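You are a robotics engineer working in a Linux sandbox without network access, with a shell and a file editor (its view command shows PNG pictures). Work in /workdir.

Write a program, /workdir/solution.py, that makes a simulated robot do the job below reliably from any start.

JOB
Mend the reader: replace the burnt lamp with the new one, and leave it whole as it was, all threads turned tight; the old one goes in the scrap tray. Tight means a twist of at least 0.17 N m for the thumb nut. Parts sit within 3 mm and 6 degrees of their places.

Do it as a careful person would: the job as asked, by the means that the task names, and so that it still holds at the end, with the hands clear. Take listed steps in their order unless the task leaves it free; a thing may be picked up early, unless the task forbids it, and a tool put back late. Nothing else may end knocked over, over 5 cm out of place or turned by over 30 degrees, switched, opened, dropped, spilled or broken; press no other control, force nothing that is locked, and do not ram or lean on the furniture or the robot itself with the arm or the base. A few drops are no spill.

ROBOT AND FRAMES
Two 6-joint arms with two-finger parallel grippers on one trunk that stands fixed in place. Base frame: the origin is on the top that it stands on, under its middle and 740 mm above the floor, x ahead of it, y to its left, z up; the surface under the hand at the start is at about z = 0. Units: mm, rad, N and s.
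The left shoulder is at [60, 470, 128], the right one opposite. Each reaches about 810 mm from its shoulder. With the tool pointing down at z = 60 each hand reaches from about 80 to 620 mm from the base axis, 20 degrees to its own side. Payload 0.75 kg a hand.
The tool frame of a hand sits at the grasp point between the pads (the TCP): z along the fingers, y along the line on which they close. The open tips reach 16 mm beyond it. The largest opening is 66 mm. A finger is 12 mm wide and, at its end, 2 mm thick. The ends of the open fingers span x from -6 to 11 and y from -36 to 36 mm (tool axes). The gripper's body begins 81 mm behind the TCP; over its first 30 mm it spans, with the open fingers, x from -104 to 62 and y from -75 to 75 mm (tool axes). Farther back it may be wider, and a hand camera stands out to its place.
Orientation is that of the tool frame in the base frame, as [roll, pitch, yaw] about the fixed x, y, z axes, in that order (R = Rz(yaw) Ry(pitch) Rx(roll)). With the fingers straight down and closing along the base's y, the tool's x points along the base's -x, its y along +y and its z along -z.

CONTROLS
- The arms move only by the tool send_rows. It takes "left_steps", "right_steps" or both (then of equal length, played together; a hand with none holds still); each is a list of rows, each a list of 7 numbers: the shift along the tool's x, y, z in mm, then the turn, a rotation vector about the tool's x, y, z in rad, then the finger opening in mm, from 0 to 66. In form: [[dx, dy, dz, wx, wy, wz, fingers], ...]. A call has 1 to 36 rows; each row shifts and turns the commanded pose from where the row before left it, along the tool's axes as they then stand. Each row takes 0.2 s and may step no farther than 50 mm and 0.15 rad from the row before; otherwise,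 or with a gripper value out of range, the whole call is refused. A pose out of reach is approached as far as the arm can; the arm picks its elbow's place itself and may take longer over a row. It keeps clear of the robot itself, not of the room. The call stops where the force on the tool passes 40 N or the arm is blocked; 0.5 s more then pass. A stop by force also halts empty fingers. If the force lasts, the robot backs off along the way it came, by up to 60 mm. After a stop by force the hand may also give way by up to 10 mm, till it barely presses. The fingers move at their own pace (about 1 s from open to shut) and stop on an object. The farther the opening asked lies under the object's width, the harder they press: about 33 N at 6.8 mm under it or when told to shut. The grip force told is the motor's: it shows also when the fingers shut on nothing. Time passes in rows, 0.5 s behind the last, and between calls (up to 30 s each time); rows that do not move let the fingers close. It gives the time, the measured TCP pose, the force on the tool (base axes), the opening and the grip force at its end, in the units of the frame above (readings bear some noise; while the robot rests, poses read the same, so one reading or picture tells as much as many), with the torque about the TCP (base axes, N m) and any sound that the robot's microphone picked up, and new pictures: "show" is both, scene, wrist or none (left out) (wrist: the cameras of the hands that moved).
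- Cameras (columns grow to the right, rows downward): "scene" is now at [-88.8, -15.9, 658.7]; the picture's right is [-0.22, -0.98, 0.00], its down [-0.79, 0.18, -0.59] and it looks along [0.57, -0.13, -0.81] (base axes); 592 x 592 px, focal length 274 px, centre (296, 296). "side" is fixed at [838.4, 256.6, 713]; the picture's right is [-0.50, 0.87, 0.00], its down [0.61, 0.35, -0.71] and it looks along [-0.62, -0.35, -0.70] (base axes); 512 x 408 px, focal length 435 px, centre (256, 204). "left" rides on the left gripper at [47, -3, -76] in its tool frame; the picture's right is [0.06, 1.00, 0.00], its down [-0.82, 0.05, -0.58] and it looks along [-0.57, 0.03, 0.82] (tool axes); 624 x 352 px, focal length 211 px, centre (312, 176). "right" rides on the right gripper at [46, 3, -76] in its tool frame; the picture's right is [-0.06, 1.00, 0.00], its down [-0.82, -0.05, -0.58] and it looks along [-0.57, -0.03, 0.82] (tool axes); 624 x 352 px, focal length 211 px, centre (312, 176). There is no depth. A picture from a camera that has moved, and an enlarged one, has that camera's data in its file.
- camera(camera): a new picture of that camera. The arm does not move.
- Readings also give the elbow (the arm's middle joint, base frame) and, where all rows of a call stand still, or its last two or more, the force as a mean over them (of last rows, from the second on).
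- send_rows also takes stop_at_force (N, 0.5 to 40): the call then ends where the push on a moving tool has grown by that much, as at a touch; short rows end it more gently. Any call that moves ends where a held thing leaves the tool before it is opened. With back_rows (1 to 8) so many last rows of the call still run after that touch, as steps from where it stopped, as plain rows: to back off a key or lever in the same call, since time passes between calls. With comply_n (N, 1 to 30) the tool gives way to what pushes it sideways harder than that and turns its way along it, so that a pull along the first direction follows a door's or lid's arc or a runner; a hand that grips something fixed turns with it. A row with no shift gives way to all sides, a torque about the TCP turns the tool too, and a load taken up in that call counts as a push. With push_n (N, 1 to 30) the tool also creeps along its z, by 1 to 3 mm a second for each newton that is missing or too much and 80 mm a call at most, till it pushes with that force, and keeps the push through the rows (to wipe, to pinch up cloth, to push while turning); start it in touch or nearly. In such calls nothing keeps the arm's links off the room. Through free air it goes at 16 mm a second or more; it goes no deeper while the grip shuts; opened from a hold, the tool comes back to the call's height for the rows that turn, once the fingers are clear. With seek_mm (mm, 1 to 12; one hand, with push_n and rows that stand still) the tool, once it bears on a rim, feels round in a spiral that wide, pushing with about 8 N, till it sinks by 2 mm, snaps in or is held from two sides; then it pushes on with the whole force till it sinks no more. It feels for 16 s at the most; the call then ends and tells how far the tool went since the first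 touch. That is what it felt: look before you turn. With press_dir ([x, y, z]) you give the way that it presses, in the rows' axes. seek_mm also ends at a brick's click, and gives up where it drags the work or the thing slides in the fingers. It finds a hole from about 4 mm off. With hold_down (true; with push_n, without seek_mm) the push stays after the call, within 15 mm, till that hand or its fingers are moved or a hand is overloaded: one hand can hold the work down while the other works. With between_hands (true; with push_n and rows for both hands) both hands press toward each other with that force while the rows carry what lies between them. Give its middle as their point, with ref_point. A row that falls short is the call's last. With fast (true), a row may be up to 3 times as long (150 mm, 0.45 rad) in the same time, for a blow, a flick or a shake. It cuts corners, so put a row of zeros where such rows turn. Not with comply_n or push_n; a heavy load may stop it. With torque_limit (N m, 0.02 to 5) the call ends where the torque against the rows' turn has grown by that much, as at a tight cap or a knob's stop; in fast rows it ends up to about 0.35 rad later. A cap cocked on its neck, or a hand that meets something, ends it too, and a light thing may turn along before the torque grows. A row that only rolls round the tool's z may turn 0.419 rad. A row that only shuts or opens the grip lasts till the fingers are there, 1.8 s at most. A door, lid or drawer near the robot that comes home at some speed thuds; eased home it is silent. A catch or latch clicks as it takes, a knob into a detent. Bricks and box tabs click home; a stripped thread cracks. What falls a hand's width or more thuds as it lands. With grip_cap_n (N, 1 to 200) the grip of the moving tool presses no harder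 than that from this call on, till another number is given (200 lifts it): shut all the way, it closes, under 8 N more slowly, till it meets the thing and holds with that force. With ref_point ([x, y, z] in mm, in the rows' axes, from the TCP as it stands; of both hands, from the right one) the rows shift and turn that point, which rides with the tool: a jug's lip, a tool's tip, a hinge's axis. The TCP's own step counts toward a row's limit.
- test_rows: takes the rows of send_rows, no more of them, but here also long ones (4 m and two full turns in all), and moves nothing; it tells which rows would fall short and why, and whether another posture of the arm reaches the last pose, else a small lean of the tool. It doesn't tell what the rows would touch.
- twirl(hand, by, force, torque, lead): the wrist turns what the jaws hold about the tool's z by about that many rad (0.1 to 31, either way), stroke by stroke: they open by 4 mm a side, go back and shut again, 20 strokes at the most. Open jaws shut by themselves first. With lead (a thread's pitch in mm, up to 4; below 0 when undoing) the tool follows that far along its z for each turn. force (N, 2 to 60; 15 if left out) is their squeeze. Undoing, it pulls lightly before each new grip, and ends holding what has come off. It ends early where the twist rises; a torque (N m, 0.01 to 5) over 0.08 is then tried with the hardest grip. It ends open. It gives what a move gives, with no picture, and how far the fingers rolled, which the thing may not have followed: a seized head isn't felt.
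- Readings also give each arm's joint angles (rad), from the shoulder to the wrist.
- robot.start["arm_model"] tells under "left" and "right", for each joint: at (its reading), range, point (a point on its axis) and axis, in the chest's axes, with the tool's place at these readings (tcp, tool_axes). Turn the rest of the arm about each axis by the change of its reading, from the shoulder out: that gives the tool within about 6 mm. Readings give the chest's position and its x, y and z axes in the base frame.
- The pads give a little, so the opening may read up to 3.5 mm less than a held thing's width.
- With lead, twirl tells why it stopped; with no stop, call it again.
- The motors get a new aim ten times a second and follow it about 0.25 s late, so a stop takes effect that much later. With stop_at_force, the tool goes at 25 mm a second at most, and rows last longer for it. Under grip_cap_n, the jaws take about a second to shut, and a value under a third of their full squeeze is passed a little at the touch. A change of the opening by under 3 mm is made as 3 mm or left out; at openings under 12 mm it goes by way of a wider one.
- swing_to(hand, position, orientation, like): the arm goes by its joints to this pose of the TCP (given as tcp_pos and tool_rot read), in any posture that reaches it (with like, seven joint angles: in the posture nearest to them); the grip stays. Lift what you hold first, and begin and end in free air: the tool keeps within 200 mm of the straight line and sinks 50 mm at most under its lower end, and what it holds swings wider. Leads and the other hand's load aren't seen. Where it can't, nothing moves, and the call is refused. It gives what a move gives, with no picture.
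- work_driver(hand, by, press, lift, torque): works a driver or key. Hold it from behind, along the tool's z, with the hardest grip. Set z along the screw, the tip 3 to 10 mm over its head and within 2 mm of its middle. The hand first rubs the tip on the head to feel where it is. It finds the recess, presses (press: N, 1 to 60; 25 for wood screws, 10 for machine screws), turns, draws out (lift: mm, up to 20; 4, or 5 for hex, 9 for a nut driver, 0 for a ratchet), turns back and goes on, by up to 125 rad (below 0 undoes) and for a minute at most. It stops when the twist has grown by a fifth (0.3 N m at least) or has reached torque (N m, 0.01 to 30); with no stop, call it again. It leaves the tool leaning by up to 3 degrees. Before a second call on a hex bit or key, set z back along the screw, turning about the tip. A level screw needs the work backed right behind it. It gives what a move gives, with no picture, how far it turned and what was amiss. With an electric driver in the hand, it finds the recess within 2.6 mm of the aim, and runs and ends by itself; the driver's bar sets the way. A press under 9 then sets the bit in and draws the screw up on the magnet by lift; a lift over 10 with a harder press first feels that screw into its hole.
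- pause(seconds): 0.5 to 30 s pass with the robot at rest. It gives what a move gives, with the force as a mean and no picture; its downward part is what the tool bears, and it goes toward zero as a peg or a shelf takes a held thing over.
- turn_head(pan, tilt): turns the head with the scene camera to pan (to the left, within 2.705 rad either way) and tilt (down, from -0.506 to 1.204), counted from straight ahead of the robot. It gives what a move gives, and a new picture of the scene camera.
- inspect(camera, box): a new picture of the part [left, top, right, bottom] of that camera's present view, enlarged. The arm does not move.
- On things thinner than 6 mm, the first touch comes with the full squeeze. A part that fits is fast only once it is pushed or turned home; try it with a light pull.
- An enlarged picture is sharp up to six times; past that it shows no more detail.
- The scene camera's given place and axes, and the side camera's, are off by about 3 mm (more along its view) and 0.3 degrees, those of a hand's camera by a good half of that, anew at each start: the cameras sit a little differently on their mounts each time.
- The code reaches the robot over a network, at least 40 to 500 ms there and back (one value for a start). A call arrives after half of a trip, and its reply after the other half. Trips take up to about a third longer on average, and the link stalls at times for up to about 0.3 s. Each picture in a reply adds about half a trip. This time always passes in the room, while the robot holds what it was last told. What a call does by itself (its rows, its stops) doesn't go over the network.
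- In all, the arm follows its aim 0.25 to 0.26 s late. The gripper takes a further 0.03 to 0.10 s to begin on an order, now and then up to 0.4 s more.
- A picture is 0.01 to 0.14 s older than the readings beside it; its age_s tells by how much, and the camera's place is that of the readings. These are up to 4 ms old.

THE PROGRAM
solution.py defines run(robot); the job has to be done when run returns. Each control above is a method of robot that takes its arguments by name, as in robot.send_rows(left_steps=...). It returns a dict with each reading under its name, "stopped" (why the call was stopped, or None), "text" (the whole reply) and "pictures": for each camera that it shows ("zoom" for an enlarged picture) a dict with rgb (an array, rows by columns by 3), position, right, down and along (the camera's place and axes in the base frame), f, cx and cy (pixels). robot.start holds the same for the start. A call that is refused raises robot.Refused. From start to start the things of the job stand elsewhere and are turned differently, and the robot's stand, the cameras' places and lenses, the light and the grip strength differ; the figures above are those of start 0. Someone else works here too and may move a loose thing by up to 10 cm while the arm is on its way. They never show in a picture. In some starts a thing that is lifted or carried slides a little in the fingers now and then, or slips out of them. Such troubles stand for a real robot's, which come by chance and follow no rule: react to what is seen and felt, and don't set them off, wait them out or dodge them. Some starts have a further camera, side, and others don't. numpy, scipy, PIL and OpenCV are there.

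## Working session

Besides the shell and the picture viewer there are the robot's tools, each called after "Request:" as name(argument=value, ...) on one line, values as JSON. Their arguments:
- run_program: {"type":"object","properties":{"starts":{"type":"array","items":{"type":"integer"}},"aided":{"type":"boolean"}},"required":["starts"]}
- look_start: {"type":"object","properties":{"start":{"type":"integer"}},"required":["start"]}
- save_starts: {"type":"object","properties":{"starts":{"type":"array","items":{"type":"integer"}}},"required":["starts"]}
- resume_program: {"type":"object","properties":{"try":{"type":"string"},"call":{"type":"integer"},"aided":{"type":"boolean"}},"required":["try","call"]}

Start 0 reads:
t: 0.0
left_tcp_pos: [318.5, 154.4, 255.2]
left_tool_rot: [3.128, -0.012, 3.138]
left_force: [-0.1, -0.9, -0.3]
left_ft_torque: [-0.04, 0.01, -0.03]
left_grip_width: 66.0
left_gripper_force: 0.1
left_joint angles: [0.885, 0.188, 0.0, 1.236, 0.0, 1.735, 0.88]
left_elbow: [132.9, 380.9, 411.2]
right_tcp_pos: [338.5, -94.5, 253.7]
right_tool_rot: [-3.124, -0.016, -3.133]
right_force: [0.8, 0.6, 1.0]
right_ft_torque: [0.02, 0.01, -0.03]
right_grip_width: 66.0
right_gripper_force: 0.0
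right_joint angles: [0.932, 0.445, 0.0, 0.855, 0.002, 1.864, 0.922]
right_elbow: [169.0, -323.1, 373.1]
chest position: [-0.1, 0.0, 128.1]
chest axes: [[1.0, 0.0, 0.0], [0.0, 1.0, 0.0], [0.0, 0.0, 1.0]]
head pan, tilt: [-0.22, 0.944]
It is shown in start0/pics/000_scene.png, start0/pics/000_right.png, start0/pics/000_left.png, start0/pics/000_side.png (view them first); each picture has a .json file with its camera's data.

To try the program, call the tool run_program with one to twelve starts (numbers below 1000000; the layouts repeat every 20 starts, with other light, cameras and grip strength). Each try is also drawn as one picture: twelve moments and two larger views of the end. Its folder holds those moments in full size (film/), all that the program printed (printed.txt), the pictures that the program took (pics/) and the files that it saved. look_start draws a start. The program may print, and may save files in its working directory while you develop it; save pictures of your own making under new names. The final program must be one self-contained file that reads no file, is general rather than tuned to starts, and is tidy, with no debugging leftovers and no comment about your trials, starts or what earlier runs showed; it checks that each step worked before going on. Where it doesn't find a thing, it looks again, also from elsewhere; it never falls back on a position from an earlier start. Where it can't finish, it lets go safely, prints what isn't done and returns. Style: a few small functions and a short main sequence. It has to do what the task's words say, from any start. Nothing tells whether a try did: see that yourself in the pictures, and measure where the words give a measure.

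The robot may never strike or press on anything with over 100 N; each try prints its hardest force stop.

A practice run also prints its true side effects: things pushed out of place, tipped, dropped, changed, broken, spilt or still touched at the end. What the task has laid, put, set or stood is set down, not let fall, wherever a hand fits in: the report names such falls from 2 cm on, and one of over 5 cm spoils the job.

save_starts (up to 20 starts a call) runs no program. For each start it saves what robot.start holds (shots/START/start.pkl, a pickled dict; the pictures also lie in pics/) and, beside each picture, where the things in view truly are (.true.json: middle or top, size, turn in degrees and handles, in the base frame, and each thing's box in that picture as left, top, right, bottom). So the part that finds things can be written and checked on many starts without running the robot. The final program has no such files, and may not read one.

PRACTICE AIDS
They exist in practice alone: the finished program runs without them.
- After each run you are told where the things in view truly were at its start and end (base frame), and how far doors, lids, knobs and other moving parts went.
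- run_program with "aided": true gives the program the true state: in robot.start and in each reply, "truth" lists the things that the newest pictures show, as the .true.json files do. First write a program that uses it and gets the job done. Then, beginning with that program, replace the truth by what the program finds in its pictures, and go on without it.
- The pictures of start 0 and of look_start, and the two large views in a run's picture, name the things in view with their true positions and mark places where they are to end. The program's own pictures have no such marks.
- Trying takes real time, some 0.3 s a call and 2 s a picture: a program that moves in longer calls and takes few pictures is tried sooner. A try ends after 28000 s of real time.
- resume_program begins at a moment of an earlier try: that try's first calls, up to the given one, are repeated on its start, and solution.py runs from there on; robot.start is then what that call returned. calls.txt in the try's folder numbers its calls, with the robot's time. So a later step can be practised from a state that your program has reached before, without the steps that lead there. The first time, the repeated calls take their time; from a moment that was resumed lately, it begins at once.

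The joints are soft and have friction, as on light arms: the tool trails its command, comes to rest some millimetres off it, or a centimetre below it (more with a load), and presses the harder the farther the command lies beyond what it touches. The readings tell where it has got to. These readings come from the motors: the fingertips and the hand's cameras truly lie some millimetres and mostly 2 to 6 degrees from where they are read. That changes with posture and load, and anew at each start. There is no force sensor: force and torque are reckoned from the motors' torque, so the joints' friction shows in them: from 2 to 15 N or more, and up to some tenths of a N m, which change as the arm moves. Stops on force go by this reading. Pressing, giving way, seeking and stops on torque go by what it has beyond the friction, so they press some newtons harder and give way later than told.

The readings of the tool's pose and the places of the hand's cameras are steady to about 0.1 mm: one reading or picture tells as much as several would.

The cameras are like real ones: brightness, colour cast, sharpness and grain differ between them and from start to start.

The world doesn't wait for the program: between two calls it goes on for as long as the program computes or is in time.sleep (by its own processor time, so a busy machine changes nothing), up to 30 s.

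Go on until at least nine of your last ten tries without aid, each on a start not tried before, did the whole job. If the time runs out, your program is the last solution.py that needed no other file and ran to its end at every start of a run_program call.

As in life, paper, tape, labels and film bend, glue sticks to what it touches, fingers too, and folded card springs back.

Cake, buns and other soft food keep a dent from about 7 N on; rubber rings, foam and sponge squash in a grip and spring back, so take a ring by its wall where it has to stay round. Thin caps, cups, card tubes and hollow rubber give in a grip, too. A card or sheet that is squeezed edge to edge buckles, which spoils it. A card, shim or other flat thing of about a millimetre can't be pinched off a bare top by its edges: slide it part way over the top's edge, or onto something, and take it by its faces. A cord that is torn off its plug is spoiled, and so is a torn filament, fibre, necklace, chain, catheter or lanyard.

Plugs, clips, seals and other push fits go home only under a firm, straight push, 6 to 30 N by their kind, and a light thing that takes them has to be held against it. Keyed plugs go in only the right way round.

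```bash
cd /workdir; ls -laR . | head -100; nproc; free -g
```

```text
.:
total 16
drwxr-xr-x  4 agent agent 4096 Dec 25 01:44 .
drwxr-xr-x 22 root  root  4096 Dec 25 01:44 ..
drwxr-xr-x  2 agent agent 4096 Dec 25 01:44 pics
drwxr-xr-x  3 agent agent 4096 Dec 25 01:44 start0

./pics:
total 8
drwxr-xr-x 2 agent agent 4096 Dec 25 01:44 .
drwxr-xr-x 4 agent agent 4096 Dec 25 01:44 ..

./start0:
total 12
drwxr-xr-x 3 agent agent 4096 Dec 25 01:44 .
drwxr-xr-x 4 agent agent 4096 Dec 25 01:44 ..
drwxr-xr-x 2 agent agent 4096 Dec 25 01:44 pics

./start0/pics:
total 1284
drwxr-xr-x 2 agent agent   4096 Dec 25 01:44 .
drwxr-xr-x 3 agent agent   4096 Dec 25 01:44 ..
-rw-r--r-- 1 agent agent    194 Jan  1  1970 000_left.json
-rw-r--r-- 1 agent agent 248891 Jan  1  1970 000_left.png
-rw-r--r-- 1 agent agent    196 Jan  1  1970 000_right.json
-rw-r--r-- 1 agent agent 284197 Jan  1  1970 000_right.png
-rw-r--r-- 1 agent agent    196 Jan  1  1970 000_scene.json
-rw-r--r-- 1 agent agent 441156 Jan  1  1970 000_scene.png
-rw-r--r-- 1 agent agent    194 Jan  1  1970 000_side.json
-rw-r--r-- 1 agent agent 310645 Jan  1  1970 000_side.png
2
               total        used        free      shared  buff/cache   available
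Mem:               3           0           3           0           0           3
Swap:              0           0           0
```

View /workdir/start0/pics/000_scene.png

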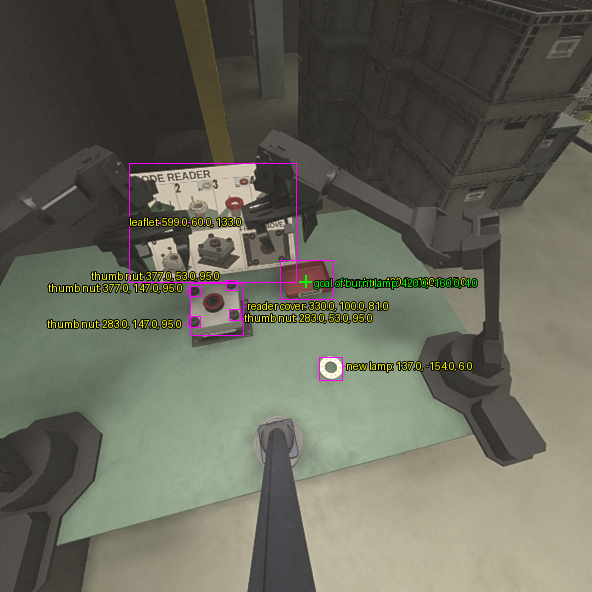

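View /workdir/start0/pics/000_right.png

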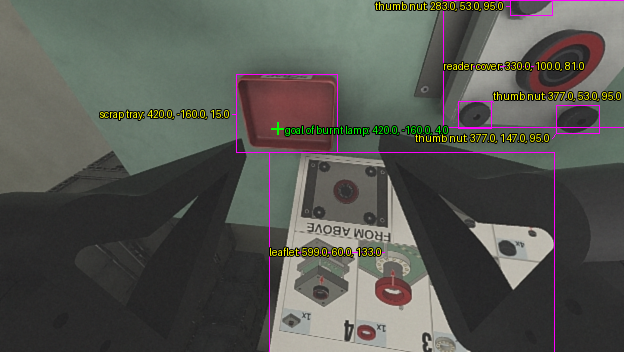

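View /workdir/start0/pics/000_left.png

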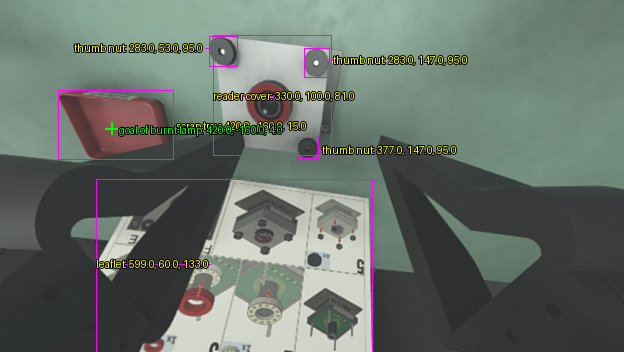

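View /workdir/start0/pics/000_side.png

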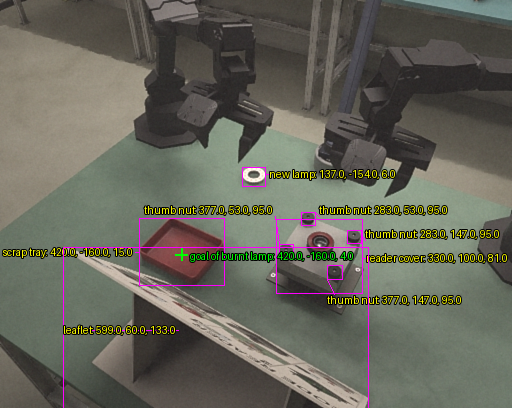

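Request:
save_starts(starts=[0,1,2,3,4,5,6,7,8,9,10,11,12,13,14,15,16,17,18,19])

```text
shots/0: start.pkl, pics/000_scene.true.json, pics/000_right.true.json, pics/000_left.true.json, pics/000_side.true.json
shots/1: start.pkl, pics/000_scene.true.json, pics/000_right.true.json, pics/000_left.true.json, pics/000_side.true.json
shots/2: start.pkl, pics/000_scene.true.json, pics/000_right.true.json, pics/000_left.true.json, pics/000_side.true.json
shots/3: start.pkl, pics/000_scene.true.json, pics/000_right.true.json, pics/000_left.true.json, pics/000_side.true.json
shots/4: start.pkl, pics/000_scene.true.json, pics/000_right.true.json, pics/000_left.true.json, pics/000_side.true.json
shots/5: start.pkl, pics/000_scene.true.json, pics/000_right.true.json, pics/000_left.true.json, pics/000_side.true.json
shots/6: start.pkl, pics/000_scene.true.json, pics/000_right.true.json, pics/000_left.true.json, pics/000_side.true.json
shots/7: start.pkl, pics/000_scene.true.json, pics/000_right.true.json, pics/000_left.true.json, pics/000_side.true.json
shots/8: start.pkl, pics/000_scene.true.json, pics/000_right.true.json, pics/000_left.true.json, pics/000_side.true.json
shots/9: start.pkl, pics/000_scene.true.json, pics/000_right.true.json, pics/000_left.true.json, pics/000_side.true.json
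shots/10: start.pkl, pics/000_scene.true.json, pics/000_right.true.json, pics/000_left.true.json, pics/000_side.true.json
shots/11: start.pkl, pics/000_scene.true.json, pics/000_right.true.json, pics/000_left.true.json, pics/000_side.true.json
shots/12: start.pkl, pics/000_scene.true.json, pics/000_right.true.json, pics/000_left.true.json, pics/000_side.true.json
shots/13: start.pkl, pics/000_scene.true.json, pics/000_right.true.json, pics/000_left.true.json, pics/000_side.true.json
shots/14: start.pkl, pics/000_scene.true.json, pics/000_right.true.json, pics/000_left.true.json, pics/000_side.true.json
shots/15: start.pkl, pics/000_scene.true.json, pics/000_right.true.json, pics/000_left.true.json, pics/000_side.true.json
shots/16: start.pkl, pics/000_scene.true.json, pics/000_right.true.json, pics/000_left.true.json, pics/000_side.true.json
shots/17: start.pkl, pics/000_scene.true.json, pics/000_right.true.json, pics/000_left.true.json, pics/000_side.true.json
shots/18: start.pkl, pics/000_scene.true.json, pics/000_right.true.json, pics/000_left.true.json, pics/000_side.true.json
shots/19: start.pkl, pics/000_scene.true.json, pics/000_right.true.json, pics/000_left.true.json, pics/000_side.true.json
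```

```bash
cd /workdir; cat start0/pics/*.json; python3 -c "import sys, numpy, scipy, cv2, PIL; print(sys.version, numpy.__version__, scipy.__version__, cv2.__version__, PIL.__version__)"; pip list 2>/dev/null
```

```text
{"position": [273.3, 150.6, 331.5], "right": [-0.0561, 0.9983, 0.0146], "down": [0.8234, 0.038, 0.5663], "along": [0.5648, 0.0439, -0.8241], "f": 210.7, "cx": 312.0, "cy": 176.0, "age_s": 0.044}{"position": [293.1, -91.4, 330.1], "right": [0.0501, 0.9986, -0.0183], "down": [0.8257, -0.0311, 0.5633], "along": [0.5619, -0.0434, -0.826], "f": 210.7, "cx": 312.0, "cy": 176.0, "age_s": 0.036}{"position": [-88.8, -15.9, 658.7], "right": [-0.2186, -0.9758, 0.0], "down": [-0.7907, 0.1771, -0.5861], "along": [0.5719, -0.1281, -0.8103], "f": 273.8, "cx": 296.0, "cy": 296.0, "age_s": 0.037}{"position": [838.4, 256.6, 713.0], "right": [-0.4955, 0.8686, 0.0], "down": [0.6089, 0.3474, -0.7131], "along": [-0.6194, -0.3534, -0.701], "f": 434.8, "cx": 256.0, "cy": 204.0, "age_s": 0.054}3.13.15 (main, Aug  5 2026, 12:25:43) [GCC 15.3.0] 2.3.5 1.16.1 4.12.0 12.3.0
```

```bash
cd /workdir; cat shots/0/pics/000_scene.true.json; echo; python3 -c "
import pickle,pprint
s=pickle.load(open('shots/0/start.pkl','rb'))
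for k,v in s.items():
    if k=='pictures':
        for c,p in v.items(): print(c,{a:(b if a!='rgb' else b.shape) for a,b in p.items()})
    else: print(k, v)
"
python3 -c "
import json,pickle
for i in range(20):
    t=json.load(open(f'shots/{i}/pics/000_scene.true.json'))
    s=pickle.load(open(f'shots/{i}/start.pkl','rb'))
    print(i, s['left_tcp_pos'], s['right_tcp_pos'], s['pictures']['scene']['position'], s['pictures']['scene']['f'],s['pictures']['left']['f'])
    print(t)
" | cut -c1-1500 | head -20
```

```text
{"time_s": 0.0, "things": [{"name": "new lamp", "centre": [137.0, -154.0, 6.0], "size": [56.0, 56.0, 12.0], "yaw": 14.0, "tilt": 0, "foot_top_z": [0.0, 12.0], "box": [319, 357, 342, 380]}, {"name": "reader cover", "centre": [330.0, 100.0, 81.0], "size": [120.0, 120.0, 46.0], "yaw": -90.0, "tilt": 0, "foot_top_z": [58.0, 104.0], "box": [190, 283, 243, 335]}, {"name": "thumb nut", "centre": [283.0, 147.0, 95.0], "size": [25.0, 25.0, 15.0], "yaw": -90.0, "tilt": 0, "foot_top_z": [88.0, 103.0], "box": [188, 316, 200, 327]}, {"name": "thumb nut", "centre": [377.0, 147.0, 95.0], "size": [25.0, 25.0, 15.0], "yaw": -90.0, "tilt": 0, "foot_top_z": [88.0, 103.0], "box": [189, 286, 200, 296]}, {"name": "thumb nut", "centre": [283.0, 53.0, 95.0], "size": [25.0, 25.0, 15.0], "yaw": -90.0, "tilt": 0, "foot_top_z": [88.0, 103.0], "box": [229, 309, 240, 320]}, {"name": "thumb nut", "centre": [377.0, 53.0, 95.0], "size": [25.0, 25.0, 15.0], "yaw": -90.0, "tilt": 0, "foot_top_z": [88.0, 103.0], "box": [226, 280, 236, 290]}, {"name": "scrap", "top": [420.0, -160.0, 4.0], "size": [134.0, 104.0], "yaw": -90.0}, {"name": "scrap tray", "centre": [420.0, -160.0, 15.0], "size": [140.0, 110.0, 30.0], "yaw": -90.0, "tilt": 0, "foot_top_z": [0.0, 30.0], "box": [280, 260, 333, 299]},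 {"name": "leaflet", "centre": [599.0, 60.0, 133.0], "size": [420.0, 193.0, 265.0], "yaw": -92.0, "tilt": 0, "foot_top_z": [0.0, 265.0], "box": [129, 163, 296, 282]}]}
stopped None
text t: 0.0
left_tcp_pos: [318.5, 154.4, 255.2]
left_tool_rot: [3.128, -0.012, 3.138]
left_force: [-0.1, -0.9, -0.3]
left_ft_torque: [-0.04, 0.01, -0.03]
left_grip_width: 66.0
left_gripper_force: 0.1
left_joint angles: [0.885, 0.188, 0.0, 1.236, 0.0, 1.735, 0.88]
left_elbow: [132.9, 380.9, 411.2]
right_tcp_pos: [338.5, -94.5, 253.7]
right_tool_rot: [-3.124, -0.016, -3.133]
right_force: [0.8, 0.6, 1.0]
right_ft_torque: [0.02, 0.01, -0.03]
right_grip_width: 66.0
right_gripper_force: 0.0
right_joint angles: [0.932, 0.445, 0.0, 0.855, 0.002, 1.864, 0.922]
right_elbow: [169.0, -323.1, 373.1]
chest position: [-0.1, 0.0, 128.1]
chest axes: [[1.0, 0.0, 0.0], [0.0, 1.0, 0.0], [0.0, 0.0, 1.0]]
head pan, tilt: [-0.22, 0.944]
t 0.0
left_tcp_pos [318.5, 154.4, 255.2]
left_tool_rot [3.128, -0.012, 3.138]
left_force [-0.1, -0.9, -0.3]
left_ft_torque [-0.04, 0.01, -0.03]
left_grip_width 66.0
left_gripper_force 0.1
left_joint angles [0.885, 0.188, 0.0, 1.236, 0.0, 1.735, 0.88]
left_elbow [132.9, 380.9, 411.2]
right_tcp_pos [338.5, -94.5, 253.7]
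right_tool_rot [-3.124, -0.016, -3.133]
right_force [0.8, 0.6, 1.0]
right_ft_torque [0.02, 0.01, -0.03]
right_grip_width 66.0
right_gripper_force 0.0
right_joint angles [0.932, 0.445, 0.0, 0.855, 0.002, 1.864, 0.922]
right_elbow [169.0, -323.1, 373.1]
chest position [-0.1, 0.0, 128.1]
chest axes [[1.0, 0.0, 0.0], [0.0, 1.0, 0.0], [0.0, 0.0, 1.0]]
head pan, tilt [-0.22, 0.944]
scene {'position': array([-88.8, -15.9, 658.7]), 'right': array([-0.2186, -0.9758,  0.    ]), 'down': array([-0.7907,  0.1771, -0.5861]), 'along': array([ 0.5719, -0.1281, -0.8103]), 'f': 273.8, 'cx': 296.0, 'cy': 296.0, 'age_s': 0.037, 'rgb': (592, 592, 3)}
right {'position': array([293.1, -91.4, 330.1]), 'right': array([ 0.0501,  0.9986, -0.0183]), 'down': array([ 0.8257, -0.0311,  0.5633]), 'along': array([ 0.5619, -0.0434, -0.826 ]), 'f': 210.7, 'cx': 312.0, 'cy': 176.0, 'age_s': 0.036, 'rgb': (352, 624, 3)}
left {'position': array([273.3, 150.6, 331.5]), 'right': array([-0.0561,  0.9983,  0.0146]), 'down': array([0.8234, 0.038 , 0.5663]), 'along': array([ 0.5648,  0.0439, -0.8241]), 'f': 210.7, 'cx': 312.0, 'cy': 176.0, 'age_s': 0.044, 'rgb': (352, 624, 3)}
side {'position': array([838.4, 256.6, 713. ]), 'right': array([-0.4955,  0.8686,  0.    ]), 'down': array([ 0.6089,  0.3474, -0.7131]), 'along': array([-0.6194, -0.3534, -0.701 ]), 'f': 434.8, 'cx': 256.0, 'cy': 204.0, 'age_s': 0.054, 'rgb': (408, 512, 3)}
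arm_model {'left': {'at': [0.88488, 0.18937, 0.0, 1.23622, 0.00017, 1.73503, 0.88], 'range': [[-3.05433, 3.05433], [-1.81514, 1.22173], [0.0, 0.0], [0.03491, 3.10669], [-3.05433, 3.05433], [-1.8326, 2.19911], [-3.05433, 3.05433]], 'point': [[60.0, 470.0, -48.0], [60.0, 470.0, 0.0], [60.0, 470.0, 0.0], [132.8, 381.0, 283.5], [258.1, 227.9, 312.4], [320.8, 151.3, 326.9], [319.5, 152.9, 222.2]], 'axis': [[0.0, 0.0, -1.0], [0.7738, 0.6334, 0.0], [0.0, 0.0, 0.0], [0.7738, 0.6334, 0.0], [-0.6267, 0.7657, -0.1447], [0.7739, 0.6334, -0.0002], [0.0121, -0.0146, 0.9998]], 'slides': [False, False, False, False, False, False, False], 'tcp': [318.5, 154.2, 127.2], 'tool_axes': [[-0.9999, 0.0041, 0.0114], [0.0043, 0.9999, 0.0145], [-0.0113, 0.0146, -0.9998]]}, 'right': {'at': [0.93166, 0.44488, 0.0, 0.85539, 0.00227, 1.86436, 0.92223], 'range': [[-3.05433, 3.05433], [-1.81514, 1.22173], [0.0, 0.0], [0.03491, 3.10669], [-3.05433, 3.05433], [-1.8326, 2.19911], [-3.05433, 3.05433]], 'point': [[60.0, -470.0, -48.0], [60.0, -470.0, 0.0], [60.0, -470.0, 0.0], [169.1, -323.2, 245.2], [284.1, -168.6, 298.6], [341.5, -91.2, 325.3], [339.9, -93.0, 220.6]], 'axis': [[0.0, 0.0, 1.0], [-0.8026, 0.5966, 0.0], [0.0, 0.0, 0.0], [-0.8026, 0.5966, 0.0], [0.5749, 0.7734, 0.2672], [-0.8029, 0.596, 0.0023], [-0.0155, -0.0172, -0.9997]], 'slides': [False, False, False, False, False, False, False], 'tcp': [338.5, -94.6, 125.7], 'tool_axes': [[-0.9998, -0.0091, 0.0149], [-0.0093, 0.9998, -0.017], [-0.0148, -0.0172, -0.9997]]}}
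0 [318.5, 154.4, 255.2] [338.5, -94.5, 253.7] [-88.8 -15.9 658.7] 273.8 210.7
{'time_s': 0.0, 'things': [{'name': 'new lamp', 'centre': [137.0, -154.0, 6.0], 'size': [56.0, 56.0, 12.0], 'yaw': 14.0, 'tilt': 0, 'foot_top_z': [0.0, 12.0], 'box': [319, 357, 342, 380]}, {'name': 'reader cover', 'centre': [330.0, 100.0, 81.0], 'size': [120.0, 120.0, 46.0], 'yaw': -90.0, 'tilt': 0, 'foot_top_z': [58.0, 104.0], 'box': [190, 283, 243, 335]}, {'name': 'thumb nut', 'centre': [283.0, 147.0, 95.0], 'size': [25.0, 25.0, 15.0], 'yaw': -90.0, 'tilt': 0, 'foot_top_z': [88.0, 103.0], 'box': [188, 316, 200, 327]}, {'name': 'thumb nut', 'centre': [377.0, 147.0, 95.0], 'size': [25.0, 25.0, 15.0], 'yaw': -90.0, 'tilt': 0, 'foot_top_z': [88.0, 103.0], 'box': [189, 286, 200, 296]}, {'name': 'thumb nut', 'centre': [283.0, 53.0, 95.0], 'size': [25.0, 25.0, 15.0], 'yaw': -90.0, 'tilt': 0, 'foot_top_z': [88.0, 103.0], 'box': [229, 309, 240, 320]}, {'name': 'thumb nut', 'centre': [377.0, 53.0, 95.0], 'size': [25.0, 25.0, 15.0], 'yaw': -90.0, 'tilt': 0, 'foot_top_z': [88.0, 103.0], 'box': [226, 280, 236, 290]}, {'name': 'scrap', 'top': [420.0, -160.0, 4.0], 'size': [134.0, 104.0], 'yaw': -90.0}, {'name': 'scrap tray', 'centre': [420.0, -160.0, 15.0], 'size': [140.0, 110.0, 30.0], 'yaw': -90.0, 'tilt': 0, 'foot_top_z': [0.0, 30.0], 'box': [280, 260, 333, 299]}, {'name': 'leaflet', 'centre': [599.0, 60.0, 133.0], 'size': [420.0, 193.0, 265.0], 'yaw': -92.0, 'tilt': 0, 'foot_top_z': [0.0, 265.0], 'box': [129, 163, 296, 282]}]}
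1 [316.9, 157.1, 254.6] [325.3, -135.1, 254.5] [-101.6   -9.9  644.8] 291.1 210.7
{'time_s': 0.0, 'things': [{'name': 'new lamp', 'centre': [115.0, -112.0, 6.0], 'size': [56.0, 56.0, 12.0], 'yaw': -85.0, 'tilt': 0, 'foot_top_z': [0.0, 12.0], 'box': [311, 305, 336, 330]}, {'name': 'reader cover', 'centre': [280.0, 100.0, 81.0], 'size': [120.0, 120.0, 46.0], 'yaw': -90.0, 'tilt': 0, 'foot_top_z': [58.0, 104.0], 'box': [192, 226, 250, 284]}, {'name': 'thumb nut', 'centre': [233.0, 147.0, 95.0], 'size': [25.0, 25.0, 15.0], 'yaw': -90.0, 'tilt': 0, 'foot_top_z': [88.0, 103.0], 'box': [191, 264, 204, 276]}, {'name': 'thumb nut', 'centre': [327.0, 147.0, 95.0], 'size': [25.0, 25.0, 15.0], 'yaw': -90.0, 'tilt': 0, 'foot_top_z': [88.0, 103.0], 'box': [190, 229, 202, 240]}, {'name': 'thumb nut', 'centre': [233.0, 53.0, 95.0], 'size': [25.0, 25.0, 15.0], 'yaw': -90.0, 'tilt': 0, 'foot_top_z': [88.0, 103.0], 'box': [235, 258, 247, 270]}, {'name': 'thumb nut', 'centre': [327.0, 53.0, 95.0], 'size': [25.0, 25.0, 15.0], 'yaw': -90.0, 'tilt': 0, 'foot_top_z': [88.0, 103.0], 'box': [232, 223, 243, 234]}, {'name': 'scrap', 'top': [370.0, -160.0, 4.0], 'size': [134.0, 104.0], 'yaw': -90.0}, {'name': 'scrap tray', 'centre': [370.0, -160.0, 15.0], 'size': [140.0, 110.0, 30.0], 'yaw': -90.0, 'tilt': 0, 'foot_top_z': [0.0, 30.0], 'box': [293, 202, 353, 247]}, {'name': 'leaflet', 'centre': [532.0, 145.0, 133.0], 'size': [420.0, 193.0, 265.0], 'yaw': -92.0, 'tilt': 0, 'foot_top_z': [0.0, 265.0], 'box': [79, 78, 282, 231]}]}
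2 [327.0, 134.3, 254.1] [315.0, -158.9, 254.7] [-91.7 -26.  658.9] 253.1 210.7
{'time_s': 0.0, 'things': [{'name': 'new lamp', 'centre': [373.0, 7.0, 6.0], 'size': [56.0, 56.0, 12.0], 'yaw': 53.0, 'tilt': 0, 'foot_top_z': [0.0, 12.0]}, {'name': 'reader cover', 'centre': [280.0, 0.0, 81.0], 'size': [120.0, 120.0, 46.0], 'yaw': -90.0, 'tilt': 0, 'foot_top_z': [58.0, 104.0], 'box': [209, 300, 265, 353]}, {'name': 'thumb nut', 'centre': [233.0, 47.0, 95.0], 'size': [25.0, 25.0, 15.0], 'yaw': -90.0, 'tilt': 0, 'foot_top_z': [88.0, 103.0], 'box': [214, 335, 225, 346]}, {'name': 'thumb nut', 'centre': [327.0, 47.0, 95.0], 'size': [25.0, 25.0, 15.0], 'yaw': -90.0, 'tilt': 0, 'foot_top_z': [88.0, 103.0], 'box': [207, 305, 218, 315]}, {'name': 'thumb nut', 'centre': [233.0, -47.0, 95.0], 'size': [25.0, 25.0, 15.0], 'yaw': -90.0, 'tilt': 0, 'foot_top_z': [88.0, 103.0], 'box': [251, 323, 262, 334]}, {'name': 'thumb nut', 'centre': [327.0, -47.0, 95.0], 'size': [25.0, 25.0, 15.0], 'yaw': -90.0, 'tilt': 0, 'foot_top_z': [88.0, 103.0], 'box': [242, 295, 252, 305]}, {'name': 'scrap', 'top': [378.0, -149.0, 4.0], 'size': [134.0, 104.0], 'yaw': 98.0}, {'name': 'scrap tray', 'centre': [378.0, -149.0, 15.0], 'size': [140.0, 110.0, 30.0], 'yaw': 98.0, 'tilt': 0, 'foot_top_z': [0.0, 30.0], 'box': [252, 272, 305, 316]}, {'name': 'leaflet', 'centre': [559.0, 0.0, 133.0], 'size': [420.0, 193.0, 265.0], 'yaw': -90.0, 'tilt': 0, 'foot_top_z': [0.0, 265.0], 'box': [127, 179, 288, 308]}]}
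3 [320.0, 150.0, 254.2] [331.1, -121.1, 253.7] [-94.4 -16.  652.4] 262.1 210.7
{'time_s': 0.0, 'things': [{'name': 'new lamp', 'centre': [130.0, 16.0, 6.0], 'size': [56.0, 56.0, 12.0], 'yaw': -138.0, 'tilt': 0, 'foot_top_z': [0.0, 12.0], 'box': [249, 345, 272, 368]}, {'name': 'reader cover', 'centre': [280.0, 100.0, 81.0], 'size': [120.0, 120.0, 46.0], 'yaw': -90.0, 'tilt': 0, 'foot_top_z': [58.0, 104.0], 'box': [189, 273, 243, 328]}, {'name': 'thumb nut', 'centre': [233.0, 147.0, 95.0], 'size': [25.0, 25.0, 15.0], 'yaw': -90.0, 'tilt': 0, 'foot_top_z': [88.0, 103.0], 'box': [188, 309, 200, 320]}, {'name': 'thumb nut', 'centre': [327.0, 147.0, 95.0], 'size': [25.0, 25.0, 15.0], 'yaw': -90.0, 'tilt': 0, 'foot_top_z': [88.0, 103.0], 'box': [187, 277, 198, 288]}, {'name': 'thumb nut', 'centre': [233.0, 53.0, 95.0], 'size': [25.0, 25.0, 15.0], 'yaw': -90.0, 'tilt': 0, 'foot_top_z': [88.0, 103.0], 'box': [229, 301, 239, 312]}, {'name': 'thumb nut', 'centre': [327.0, 53.0, 95.0], 'size': [25.0, 25.0, 15.0], 'yaw': -90.0, 'tilt': 0, 'foot_top_z': [88.0, 103.0], 'box': [225, 271, 235, 280]}, {'name': 'scrap', 'top': [280.0, -198.0, 4.0], 'size': [134.0, 104.0], 'yaw': 157.0}, {'name': 'leaflet', 'centre': [483.0, 101.0, 133.0], 'size': [420.0, 193.0, 265.0], 'yaw': -89.0, 'tilt': 0, 'foot_top_z': [0.0, 265.0], 'box': [98, 157, 287, 296]}, {'name': 'scrap tray', 'centre': [280.0, -198.0, 15.0], 'size': [140.0, 110.0, 30.0], 'yaw': 157.0, 'tilt': 0, 'foot_top_z': [0.0, 30.0], 'box': [303, 264, 346, 314]}]}
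4 [316.1, 159.6, 254.5] [332.1, -119.1, 253.9] [-88.9   1.3 656.4] 253.5 210.7
{'time_s': 0.0, 'things': [{'name': 'new lamp', 'centre': [231.0, -73.0, 6.0], 'size': [56.0, 56.0, 12.0], 'yaw': 88.0, 'tilt': 0, 'foot_top_z': [0.0, 12.0], 'box': [314, 323, 334, 342]}, {'name': 'reader cover', 'centre': [330.0, 50.0, 81.0], 'size': [120.0, 120.0, 46.0], 'yaw': -90.0, 'tilt': 0, 'foot_top_z': [58.0, 104.0], 'box': [257, 270, 302, 311]}, {'name': 'thumb nut', 'centre': [283.0, 97.0, 95.0], 'size': [25.0, 25.0, 15.0], 'yaw': -90.0, 'tilt': 0, 'foot_top_z': [88.0, 103.0], 'box': [257, 294, 267, 304]}, {'name': 'thumb nut', 'centre': [377.0, 97.0, 95.0], 'size': [25.0, 25.0, 15.0], 'yaw': -90.0, 'tilt': 0, 'foot_top_z': [88.0, 103.0], 'box': [260, 267, 269, 276]}, {'name': 'thumb nut', 'centre': [283.0, 3.0, 95.0], 'size': [25.0, 25.0, 15.0], 'yaw': -90.0, 'tilt': 0, 'foot_top_z': [88.0, 103.0], 'box': [293, 294, 302, 304]}, {'name': 'thumb nut', 'centre': [377.0, 3.0, 95.0], 'size': [25.0, 25.0, 15.0], 'yaw': -90.0, 'tilt': 0, 'foot_top_z': [88.0, 103.0], 'box': [293, 267, 302, 276]}, {'name': 'scrap', 'top': [413.0, -128.0, 4.0], 'size': [134.0, 104.0], 'yaw': 172.0}, {'name': 'scrap tray', 'centre': [413.0, -128.0, 15.0], 'size': [140.0, 110.0, 30.0], 'yaw': 172.0, 'tilt': 0, 'foot_top_z': [0.0, 30.0], 'box': [319, 259, 357, 302]}, {'name': 'leaflet', 'centre': [608.0, 32.0, 133.0], 'size': [420.0, 193.0, 265.0], 'yaw': -88.0, 'tilt': 0, 'foot_top_z': [0.0, 265.0], 'box': [216, 159, 355, 260]}]}
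5 [329.2, 128.0, 254.2] [333.3, -112.7, 253.8] [-97.9  -0.  647.3] 220.7 210.7
{'time_s': 0.0, 'things': [{'name': 'new lamp', 'centre': [152.0, -84.0, 6.0], 'size': [56.0, 56.0, 12.0], 'yaw': 115.0, 'tilt': 0, 'foot_top_z': [0.0, 12.0], 'box': [314, 305, 332, 323]}, {'name': 'reader cover', 'centre': [280.0, 50.0, 81.0], 'size': [120.0, 120.0, 46.0], 'yaw': -90.0, 'tilt': 0, 'foot_top_z': [58.0, 104.0], 'box': [258, 249, 299, 287]}, {'name': 'thumb nut', 'centre': [233.0, 97.0, 95.0], 'size': [25.0, 25.0, 15.0], 'yaw': -90.0, 'tilt': 0, 'foot_top_z': [88.0, 103.0], 'box': [258, 272, 267, 281]}, {'name': 'thumb nut', 'centre': [327.0, 97.0, 95.0], 'size': [25.0, 25.0, 15.0], 'yaw': -90.0, 'tilt': 0, 'foot_top_z': [88.0, 103.0], 'box': [261, 246, 269, 255]}, {'name': 'thumb nut', 'centre': [233.0, 3.0, 95.0], 'size': [25.0, 25.0, 15.0], 'yaw': -90.0, 'tilt': 0, 'foot_top_z': [88.0, 103.0], 'box': [291, 272, 299, 281]}, {'name': 'thumb nut', 'centre': [327.0, 3.0, 95.0], 'size': [25.0, 25.0, 15.0], 'yaw': -90.0, 'tilt': 0, 'foot_top_z': [88.0, 103.0], 'box': [291, 246, 299, 255]}, {'name': 'scrap', 'top': [352.0, -135.0, 4.0], 'size': [134.0, 104.0], 'yaw': 33.0}, {'name': 'scrap tray', 'centre': [352.0, -135.0, 15.0], 'size': [140.0, 110.0, 30.0], 'yaw': 33.0, 'tilt': 0, 'foot_top_z': [0.0, 30.0], 'box': [311, 238, 360, 282]}, {'name': 'leaflet', 'centre': [559.0, 50.0, 133.0], 'size': [420.0, 193.0, 265.0], 'yaw': -90.0, 'tilt': 0, 'foot_top_z': [0.0, 265.0], 'box': [212, 138, 345, 237]}]}
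6 [270.3, 102.5, 290.0] [266.1, -110.5, 286.2] [-86.3 -14.5 661.4] 287.6 210.7
{'time_s': 0.0, 'things': [{'name': 'new lamp', 'centre': [164.0, -62.0, 6.0], 'size': [56.0, 56.0, 12.0], 'yaw': 50.0, 'tilt': 0, 'foot_top_z': [0.0, 12.0], 'box': [284, 368, 307, 393]}, {'name': 'reader cover', 'centre': [330.0, 50.0, 81.0], 'size': [120.0, 120.0, 46.0], 'yaw': -90.0, 'tilt': 0, 'foot_top_z': [58.0, 104.0], 'box': [213, 291, 266, 343]}, {'name': 'thumb nut', 'centre': [283.0, 97.0, 95.0], 'size': [25.0, 25.0, 15.0], 'yaw': -90.0, 'tilt': 0, 'foot_top_z': [88.0, 103.0], 'box': [212, 323, 224, 334]}, {'name': 'thumb nut', 'centre': [377.0, 97.0, 95.0], 'size': [25.0, 25.0, 15.0], 'yaw': -90.0, 'tilt': 0, 'foot_top_z': [88.0, 103.0], 'box': [212, 292, 223, 302]}, {'name': 'thumb nut', 'centre': [283.0, 3.0, 95.0], 'size': [25.0, 25.0, 15.0], 'yaw': -90.0, 'tilt': 0, 'foot_top_z': [88.0, 103.0], 'box': [253, 317, 264, 328]}, {'name': 'thumb nut', 'centre': [377.0, 3.0, 95.0], 'size': [25.0, 25.0, 15.0], 'yaw': -90.0, 'tilt': 0, 'foot_top_z': [88.0, 103.0], 'box': [250, 286, 260, 296]}, {'name': 'scrap', 'top': [416.0, -154.0, 4.0], 'size': [134.0, 104.0], 'yaw': 124.0}, {'name': 'scrap tray', 'centre': [416.0, -154.0, 15.0], 'size': [140.0, 110.0, 30.0], 'yaw': 124.0, 'tilt': 0, 'foot_top_z': [0.0, 30.0], 'box': [281, 267, 340, 317]}, {'name': 'leaflet', 'centre': [609.0, 50.0, 133.0], 'size': [420.0, 193.0, 265.0], 'yaw': -90.0, 'tilt': 0, 'foot_top_z': [0.0, 265.0], 'box': [142, 165, 306, 289]}]}
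7 [329.7, 127.1, 254.1] [260.5, -123.7, 296.0] [-99.9 -15.  647.1] 232.3 210.7
{'time_s': 0.0, 'things': [{'name': 'new lamp', 'centre': [128.0, 37.0, 6.0], 'size': [56.0, 56.0, 12.0], 'yaw': 54.0, 'tilt': 0, 'foot_top_z': [0.0, 12.0], 'box': [250, 319, 270, 338]}, {'name': 'reader cover', 'centre': [280.0, 50.0, 81.0], 'size': [120.0, 120.0, 46.0], 'yaw': -90.0, 'tilt': 0, 'foot_top_z': [58.0, 104.0], 'box': [219, 251, 268, 298]}, {'name': 'thumb nut', 'centre': [233.0, 97.0, 95.0], 'size': [25.0, 25.0, 15.0], 'yaw': -90.0, 'tilt': 0, 'foot_top_z': [88.0, 103.0], 'box': [221, 282, 232, 292]}, {'name': 'thumb nut', 'centre': [327.0, 97.0, 95.0], 'size': [25.0, 25.0, 15.0], 'yaw': -90.0, 'tilt': 0, 'foot_top_z': [88.0, 103.0], 'box': [218, 254, 228, 263]}, {'name': 'thumb nut', 'centre': [233.0, 3.0, 95.0], 'size': [25.0, 25.0, 15.0], 'yaw': -90.0, 'tilt': 0, 'foot_top_z': [88.0, 103.0], 'box': [256, 275, 266, 284]}, {'name': 'thumb nut', 'centre': [327.0, 3.0, 95.0], 'size': [25.0, 25.0, 15.0], 'yaw': -90.0, 'tilt': 0, 'foot_top_z': [88.0, 103.0], 'box': [251, 248, 260, 257]}, {'name': 'scrap', 'top': [194.0, -151.0, 4.0], 'size': [134.0, 104.0], 'yaw': 71.0}, {'name': 'leaflet', 'centre': [539.0, 2.0, 133.0], 'size': [420.0, 193.0, 265.0], 'yaw': -88.0, 'tilt': 0, 'foot_top_z': [0.0, 265.0], 'box': [173, 130, 313, 256]}, {'name': 'scrap tray', 'centre': [194.0, -151.0, 15.0], 'size': [140.0, 110.0, 30.0], 'yaw': 71.0, 'tilt': 0, 'foot_top_z': [0.0, 30.0], 'box': [292, 274, 340, 313]}]}
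8 [300.1, 187.5, 254.7] [282.2, -55.3, 281.4] [-99.8   3.5 645.7] 290.1 210.7
{'time_s': 0.0, 'things': [{'name': 'new lamp', 'centre': [97.0, 23.0, 6.0], 'size': [56.0, 56.0, 12.0], 'yaw': 145.0, 'tilt': 0, 'foot_top_z': [0.0, 12.0], 'box': [280, 320, 305, 345]}, {'name': 'reader cover', 'centre': [280.0, 100.0, 81.0], 'size': [120.0, 120.0, 46.0], 'yaw': -90.0, 'tilt': 0, 'foot_top_z': [58.0, 104.0], 'box': [234, 222, 292, 274]}, {'name': 'thumb nut', 'centre': [233.0, 147.0, 95.0], 'size': [25.0, 25.0, 15.0], 'yaw': -90.0, 'tilt': 0, 'foot_top_z': [88.0, 103.0], 'box': [234, 252, 246, 264]}, {'name': 'thumb nut', 'centre': [327.0, 147.0, 95.0], 'size': [25.0, 25.0, 15.0], 'yaw': -90.0, 'tilt': 0, 'foot_top_z': [88.0, 103.0], 'box': [240, 218, 251, 229]}, {'name': 'thumb nut', 'centre': [233.0, 53.0, 95.0], 'size': [25.0, 25.0, 15.0], 'yaw': -90.0, 'tilt': 0, 'foot_top_z': [88.0, 103.0], 'box': [276, 254, 288, 266]}, {'name': 'thumb nut', 'centre': [327.0, 53.0, 95.0], 'size': [25.0, 25.0, 15.0], 'yaw': -90.0, 'tilt': 0, 'foot_top_z': [88.0, 103.0], 'box': [280, 220, 291, 231]}, {'name': 'scrap', 'top': [370.0, -160.0, 4.0], 'size': [134.0, 104.0], 'yaw': -90.0}, {'name': 'leaflet', 'centre': [556.0, 167.0, 133.0], 'size': [420.0, 193.0, 265.0], 'yaw': -88.0, 'tilt': 0, 'foot_top_z': [0.0, 265.0], 'box': [152, 72, 332, 208]}, {'name': 'scrap tray', 'centre': [370.0, -160.0, 15.0], 'size': [140.0, 110.0, 30.0], 'yaw': -90.0, 'tilt': 0, 'foot_top_z': [0.0, 30.0], 'box': [341, 215, 398, 257]}]}
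9 [301.8, 184.6, 255.2] [284.4, -37.5, 253.4] [-98.2   9.4 647.6] 234.2 210.7
{'time_s': 0.0, 'things': [{'name': 'new lamp', 'centre': [159.0, 74.0, 6.0], 'size': [56.0, 56.0, 12.0], 'yaw': 49.0, 'tilt': 0, 'foot_top_z': [0.0, 12.0], 'box': [277, 304, 296, 323]}, {'name': 'reader cover', 'centre': [280.0, 100.0, 81.0], 'size': [120.0, 120.0, 46.0], 'yaw': -90.0, 'tilt': 0, 'foot_top_z': [58.0, 104.0], 'box': [259, 245, 307, 288]}, {'name': 'thumb nut', 'centre': [233.0, 147.0, 95.0], 'size': [25.0, 25.0, 15.0], 'yaw': -90.0, 'tilt': 0, 'foot_top_z': [88.0, 103.0], 'box': [259, 268, 269, 277]}, {'name': 'thumb nut', 'centre': [327.0, 147.0, 95.0], 'size': [25.0, 25.0, 15.0], 'yaw': -90.0, 'tilt': 0, 'foot_top_z': [88.0, 103.0], 'box': [266, 242, 275, 250]}, {'name': 'thumb nut', 'centre': [233.0, 53.0, 95.0], 'size': [25.0, 25.0, 15.0], 'yaw': -90.0, 'tilt': 0, 'foot_top_z': [88.0, 103.0], 'box': [293, 272, 302, 282]}, {'name': 'thumb nut', 'centre': [327.0, 53.0, 95.0], 'size': [25.0, 25.0, 15.0], 'yaw': -90.0, 'tilt': 0, 'foot_top_z': [88.0, 103.0], 'box': [298, 245, 306, 254]}, {'name': 'scrap', 'top': [362.0, -115.0, 4.0], 'size': [134.0, 104.0], 'yaw': -27.0}, {'name': 'scrap tray', 'centre': [362.0, -115.0, 15.0], 'size': [140.0, 110.0, 30.0], 'yaw': -27.0, 'tilt': 0, 'foot_top_z': [0.0, 30.0], 'box': [329, 240, 379, 287]}, {'name': 'leaflet', 'centre': [565.0, 93.0, 133.0], 'size': [420.0, 193.0, 265.0], 'yaw': -91.0, 'tilt': 0, 'foot_top_z': [0.0, 265.0], 'box': [236, 124, 368, 241]}]}Exception ignored on flushing sys.stdout:
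BrokenPipeError: [Errno 32] Broken pipe
```

```bash
cd /workdir; python3 -c "
from PIL import Image
for part in range(2):
  W=Image.new('RGB',(5*400,2*400))
  for j in range(10):
    i=part*10+j
    im=Image.open(f'shots/{i}/pics/000_scene.png').crop((96,96,496,496))
    W.paste(im,((j%5)*400,(j//5)*400))
  W.save(f'/tmp/m{part}.png')
"
```

```text
(no output)
```

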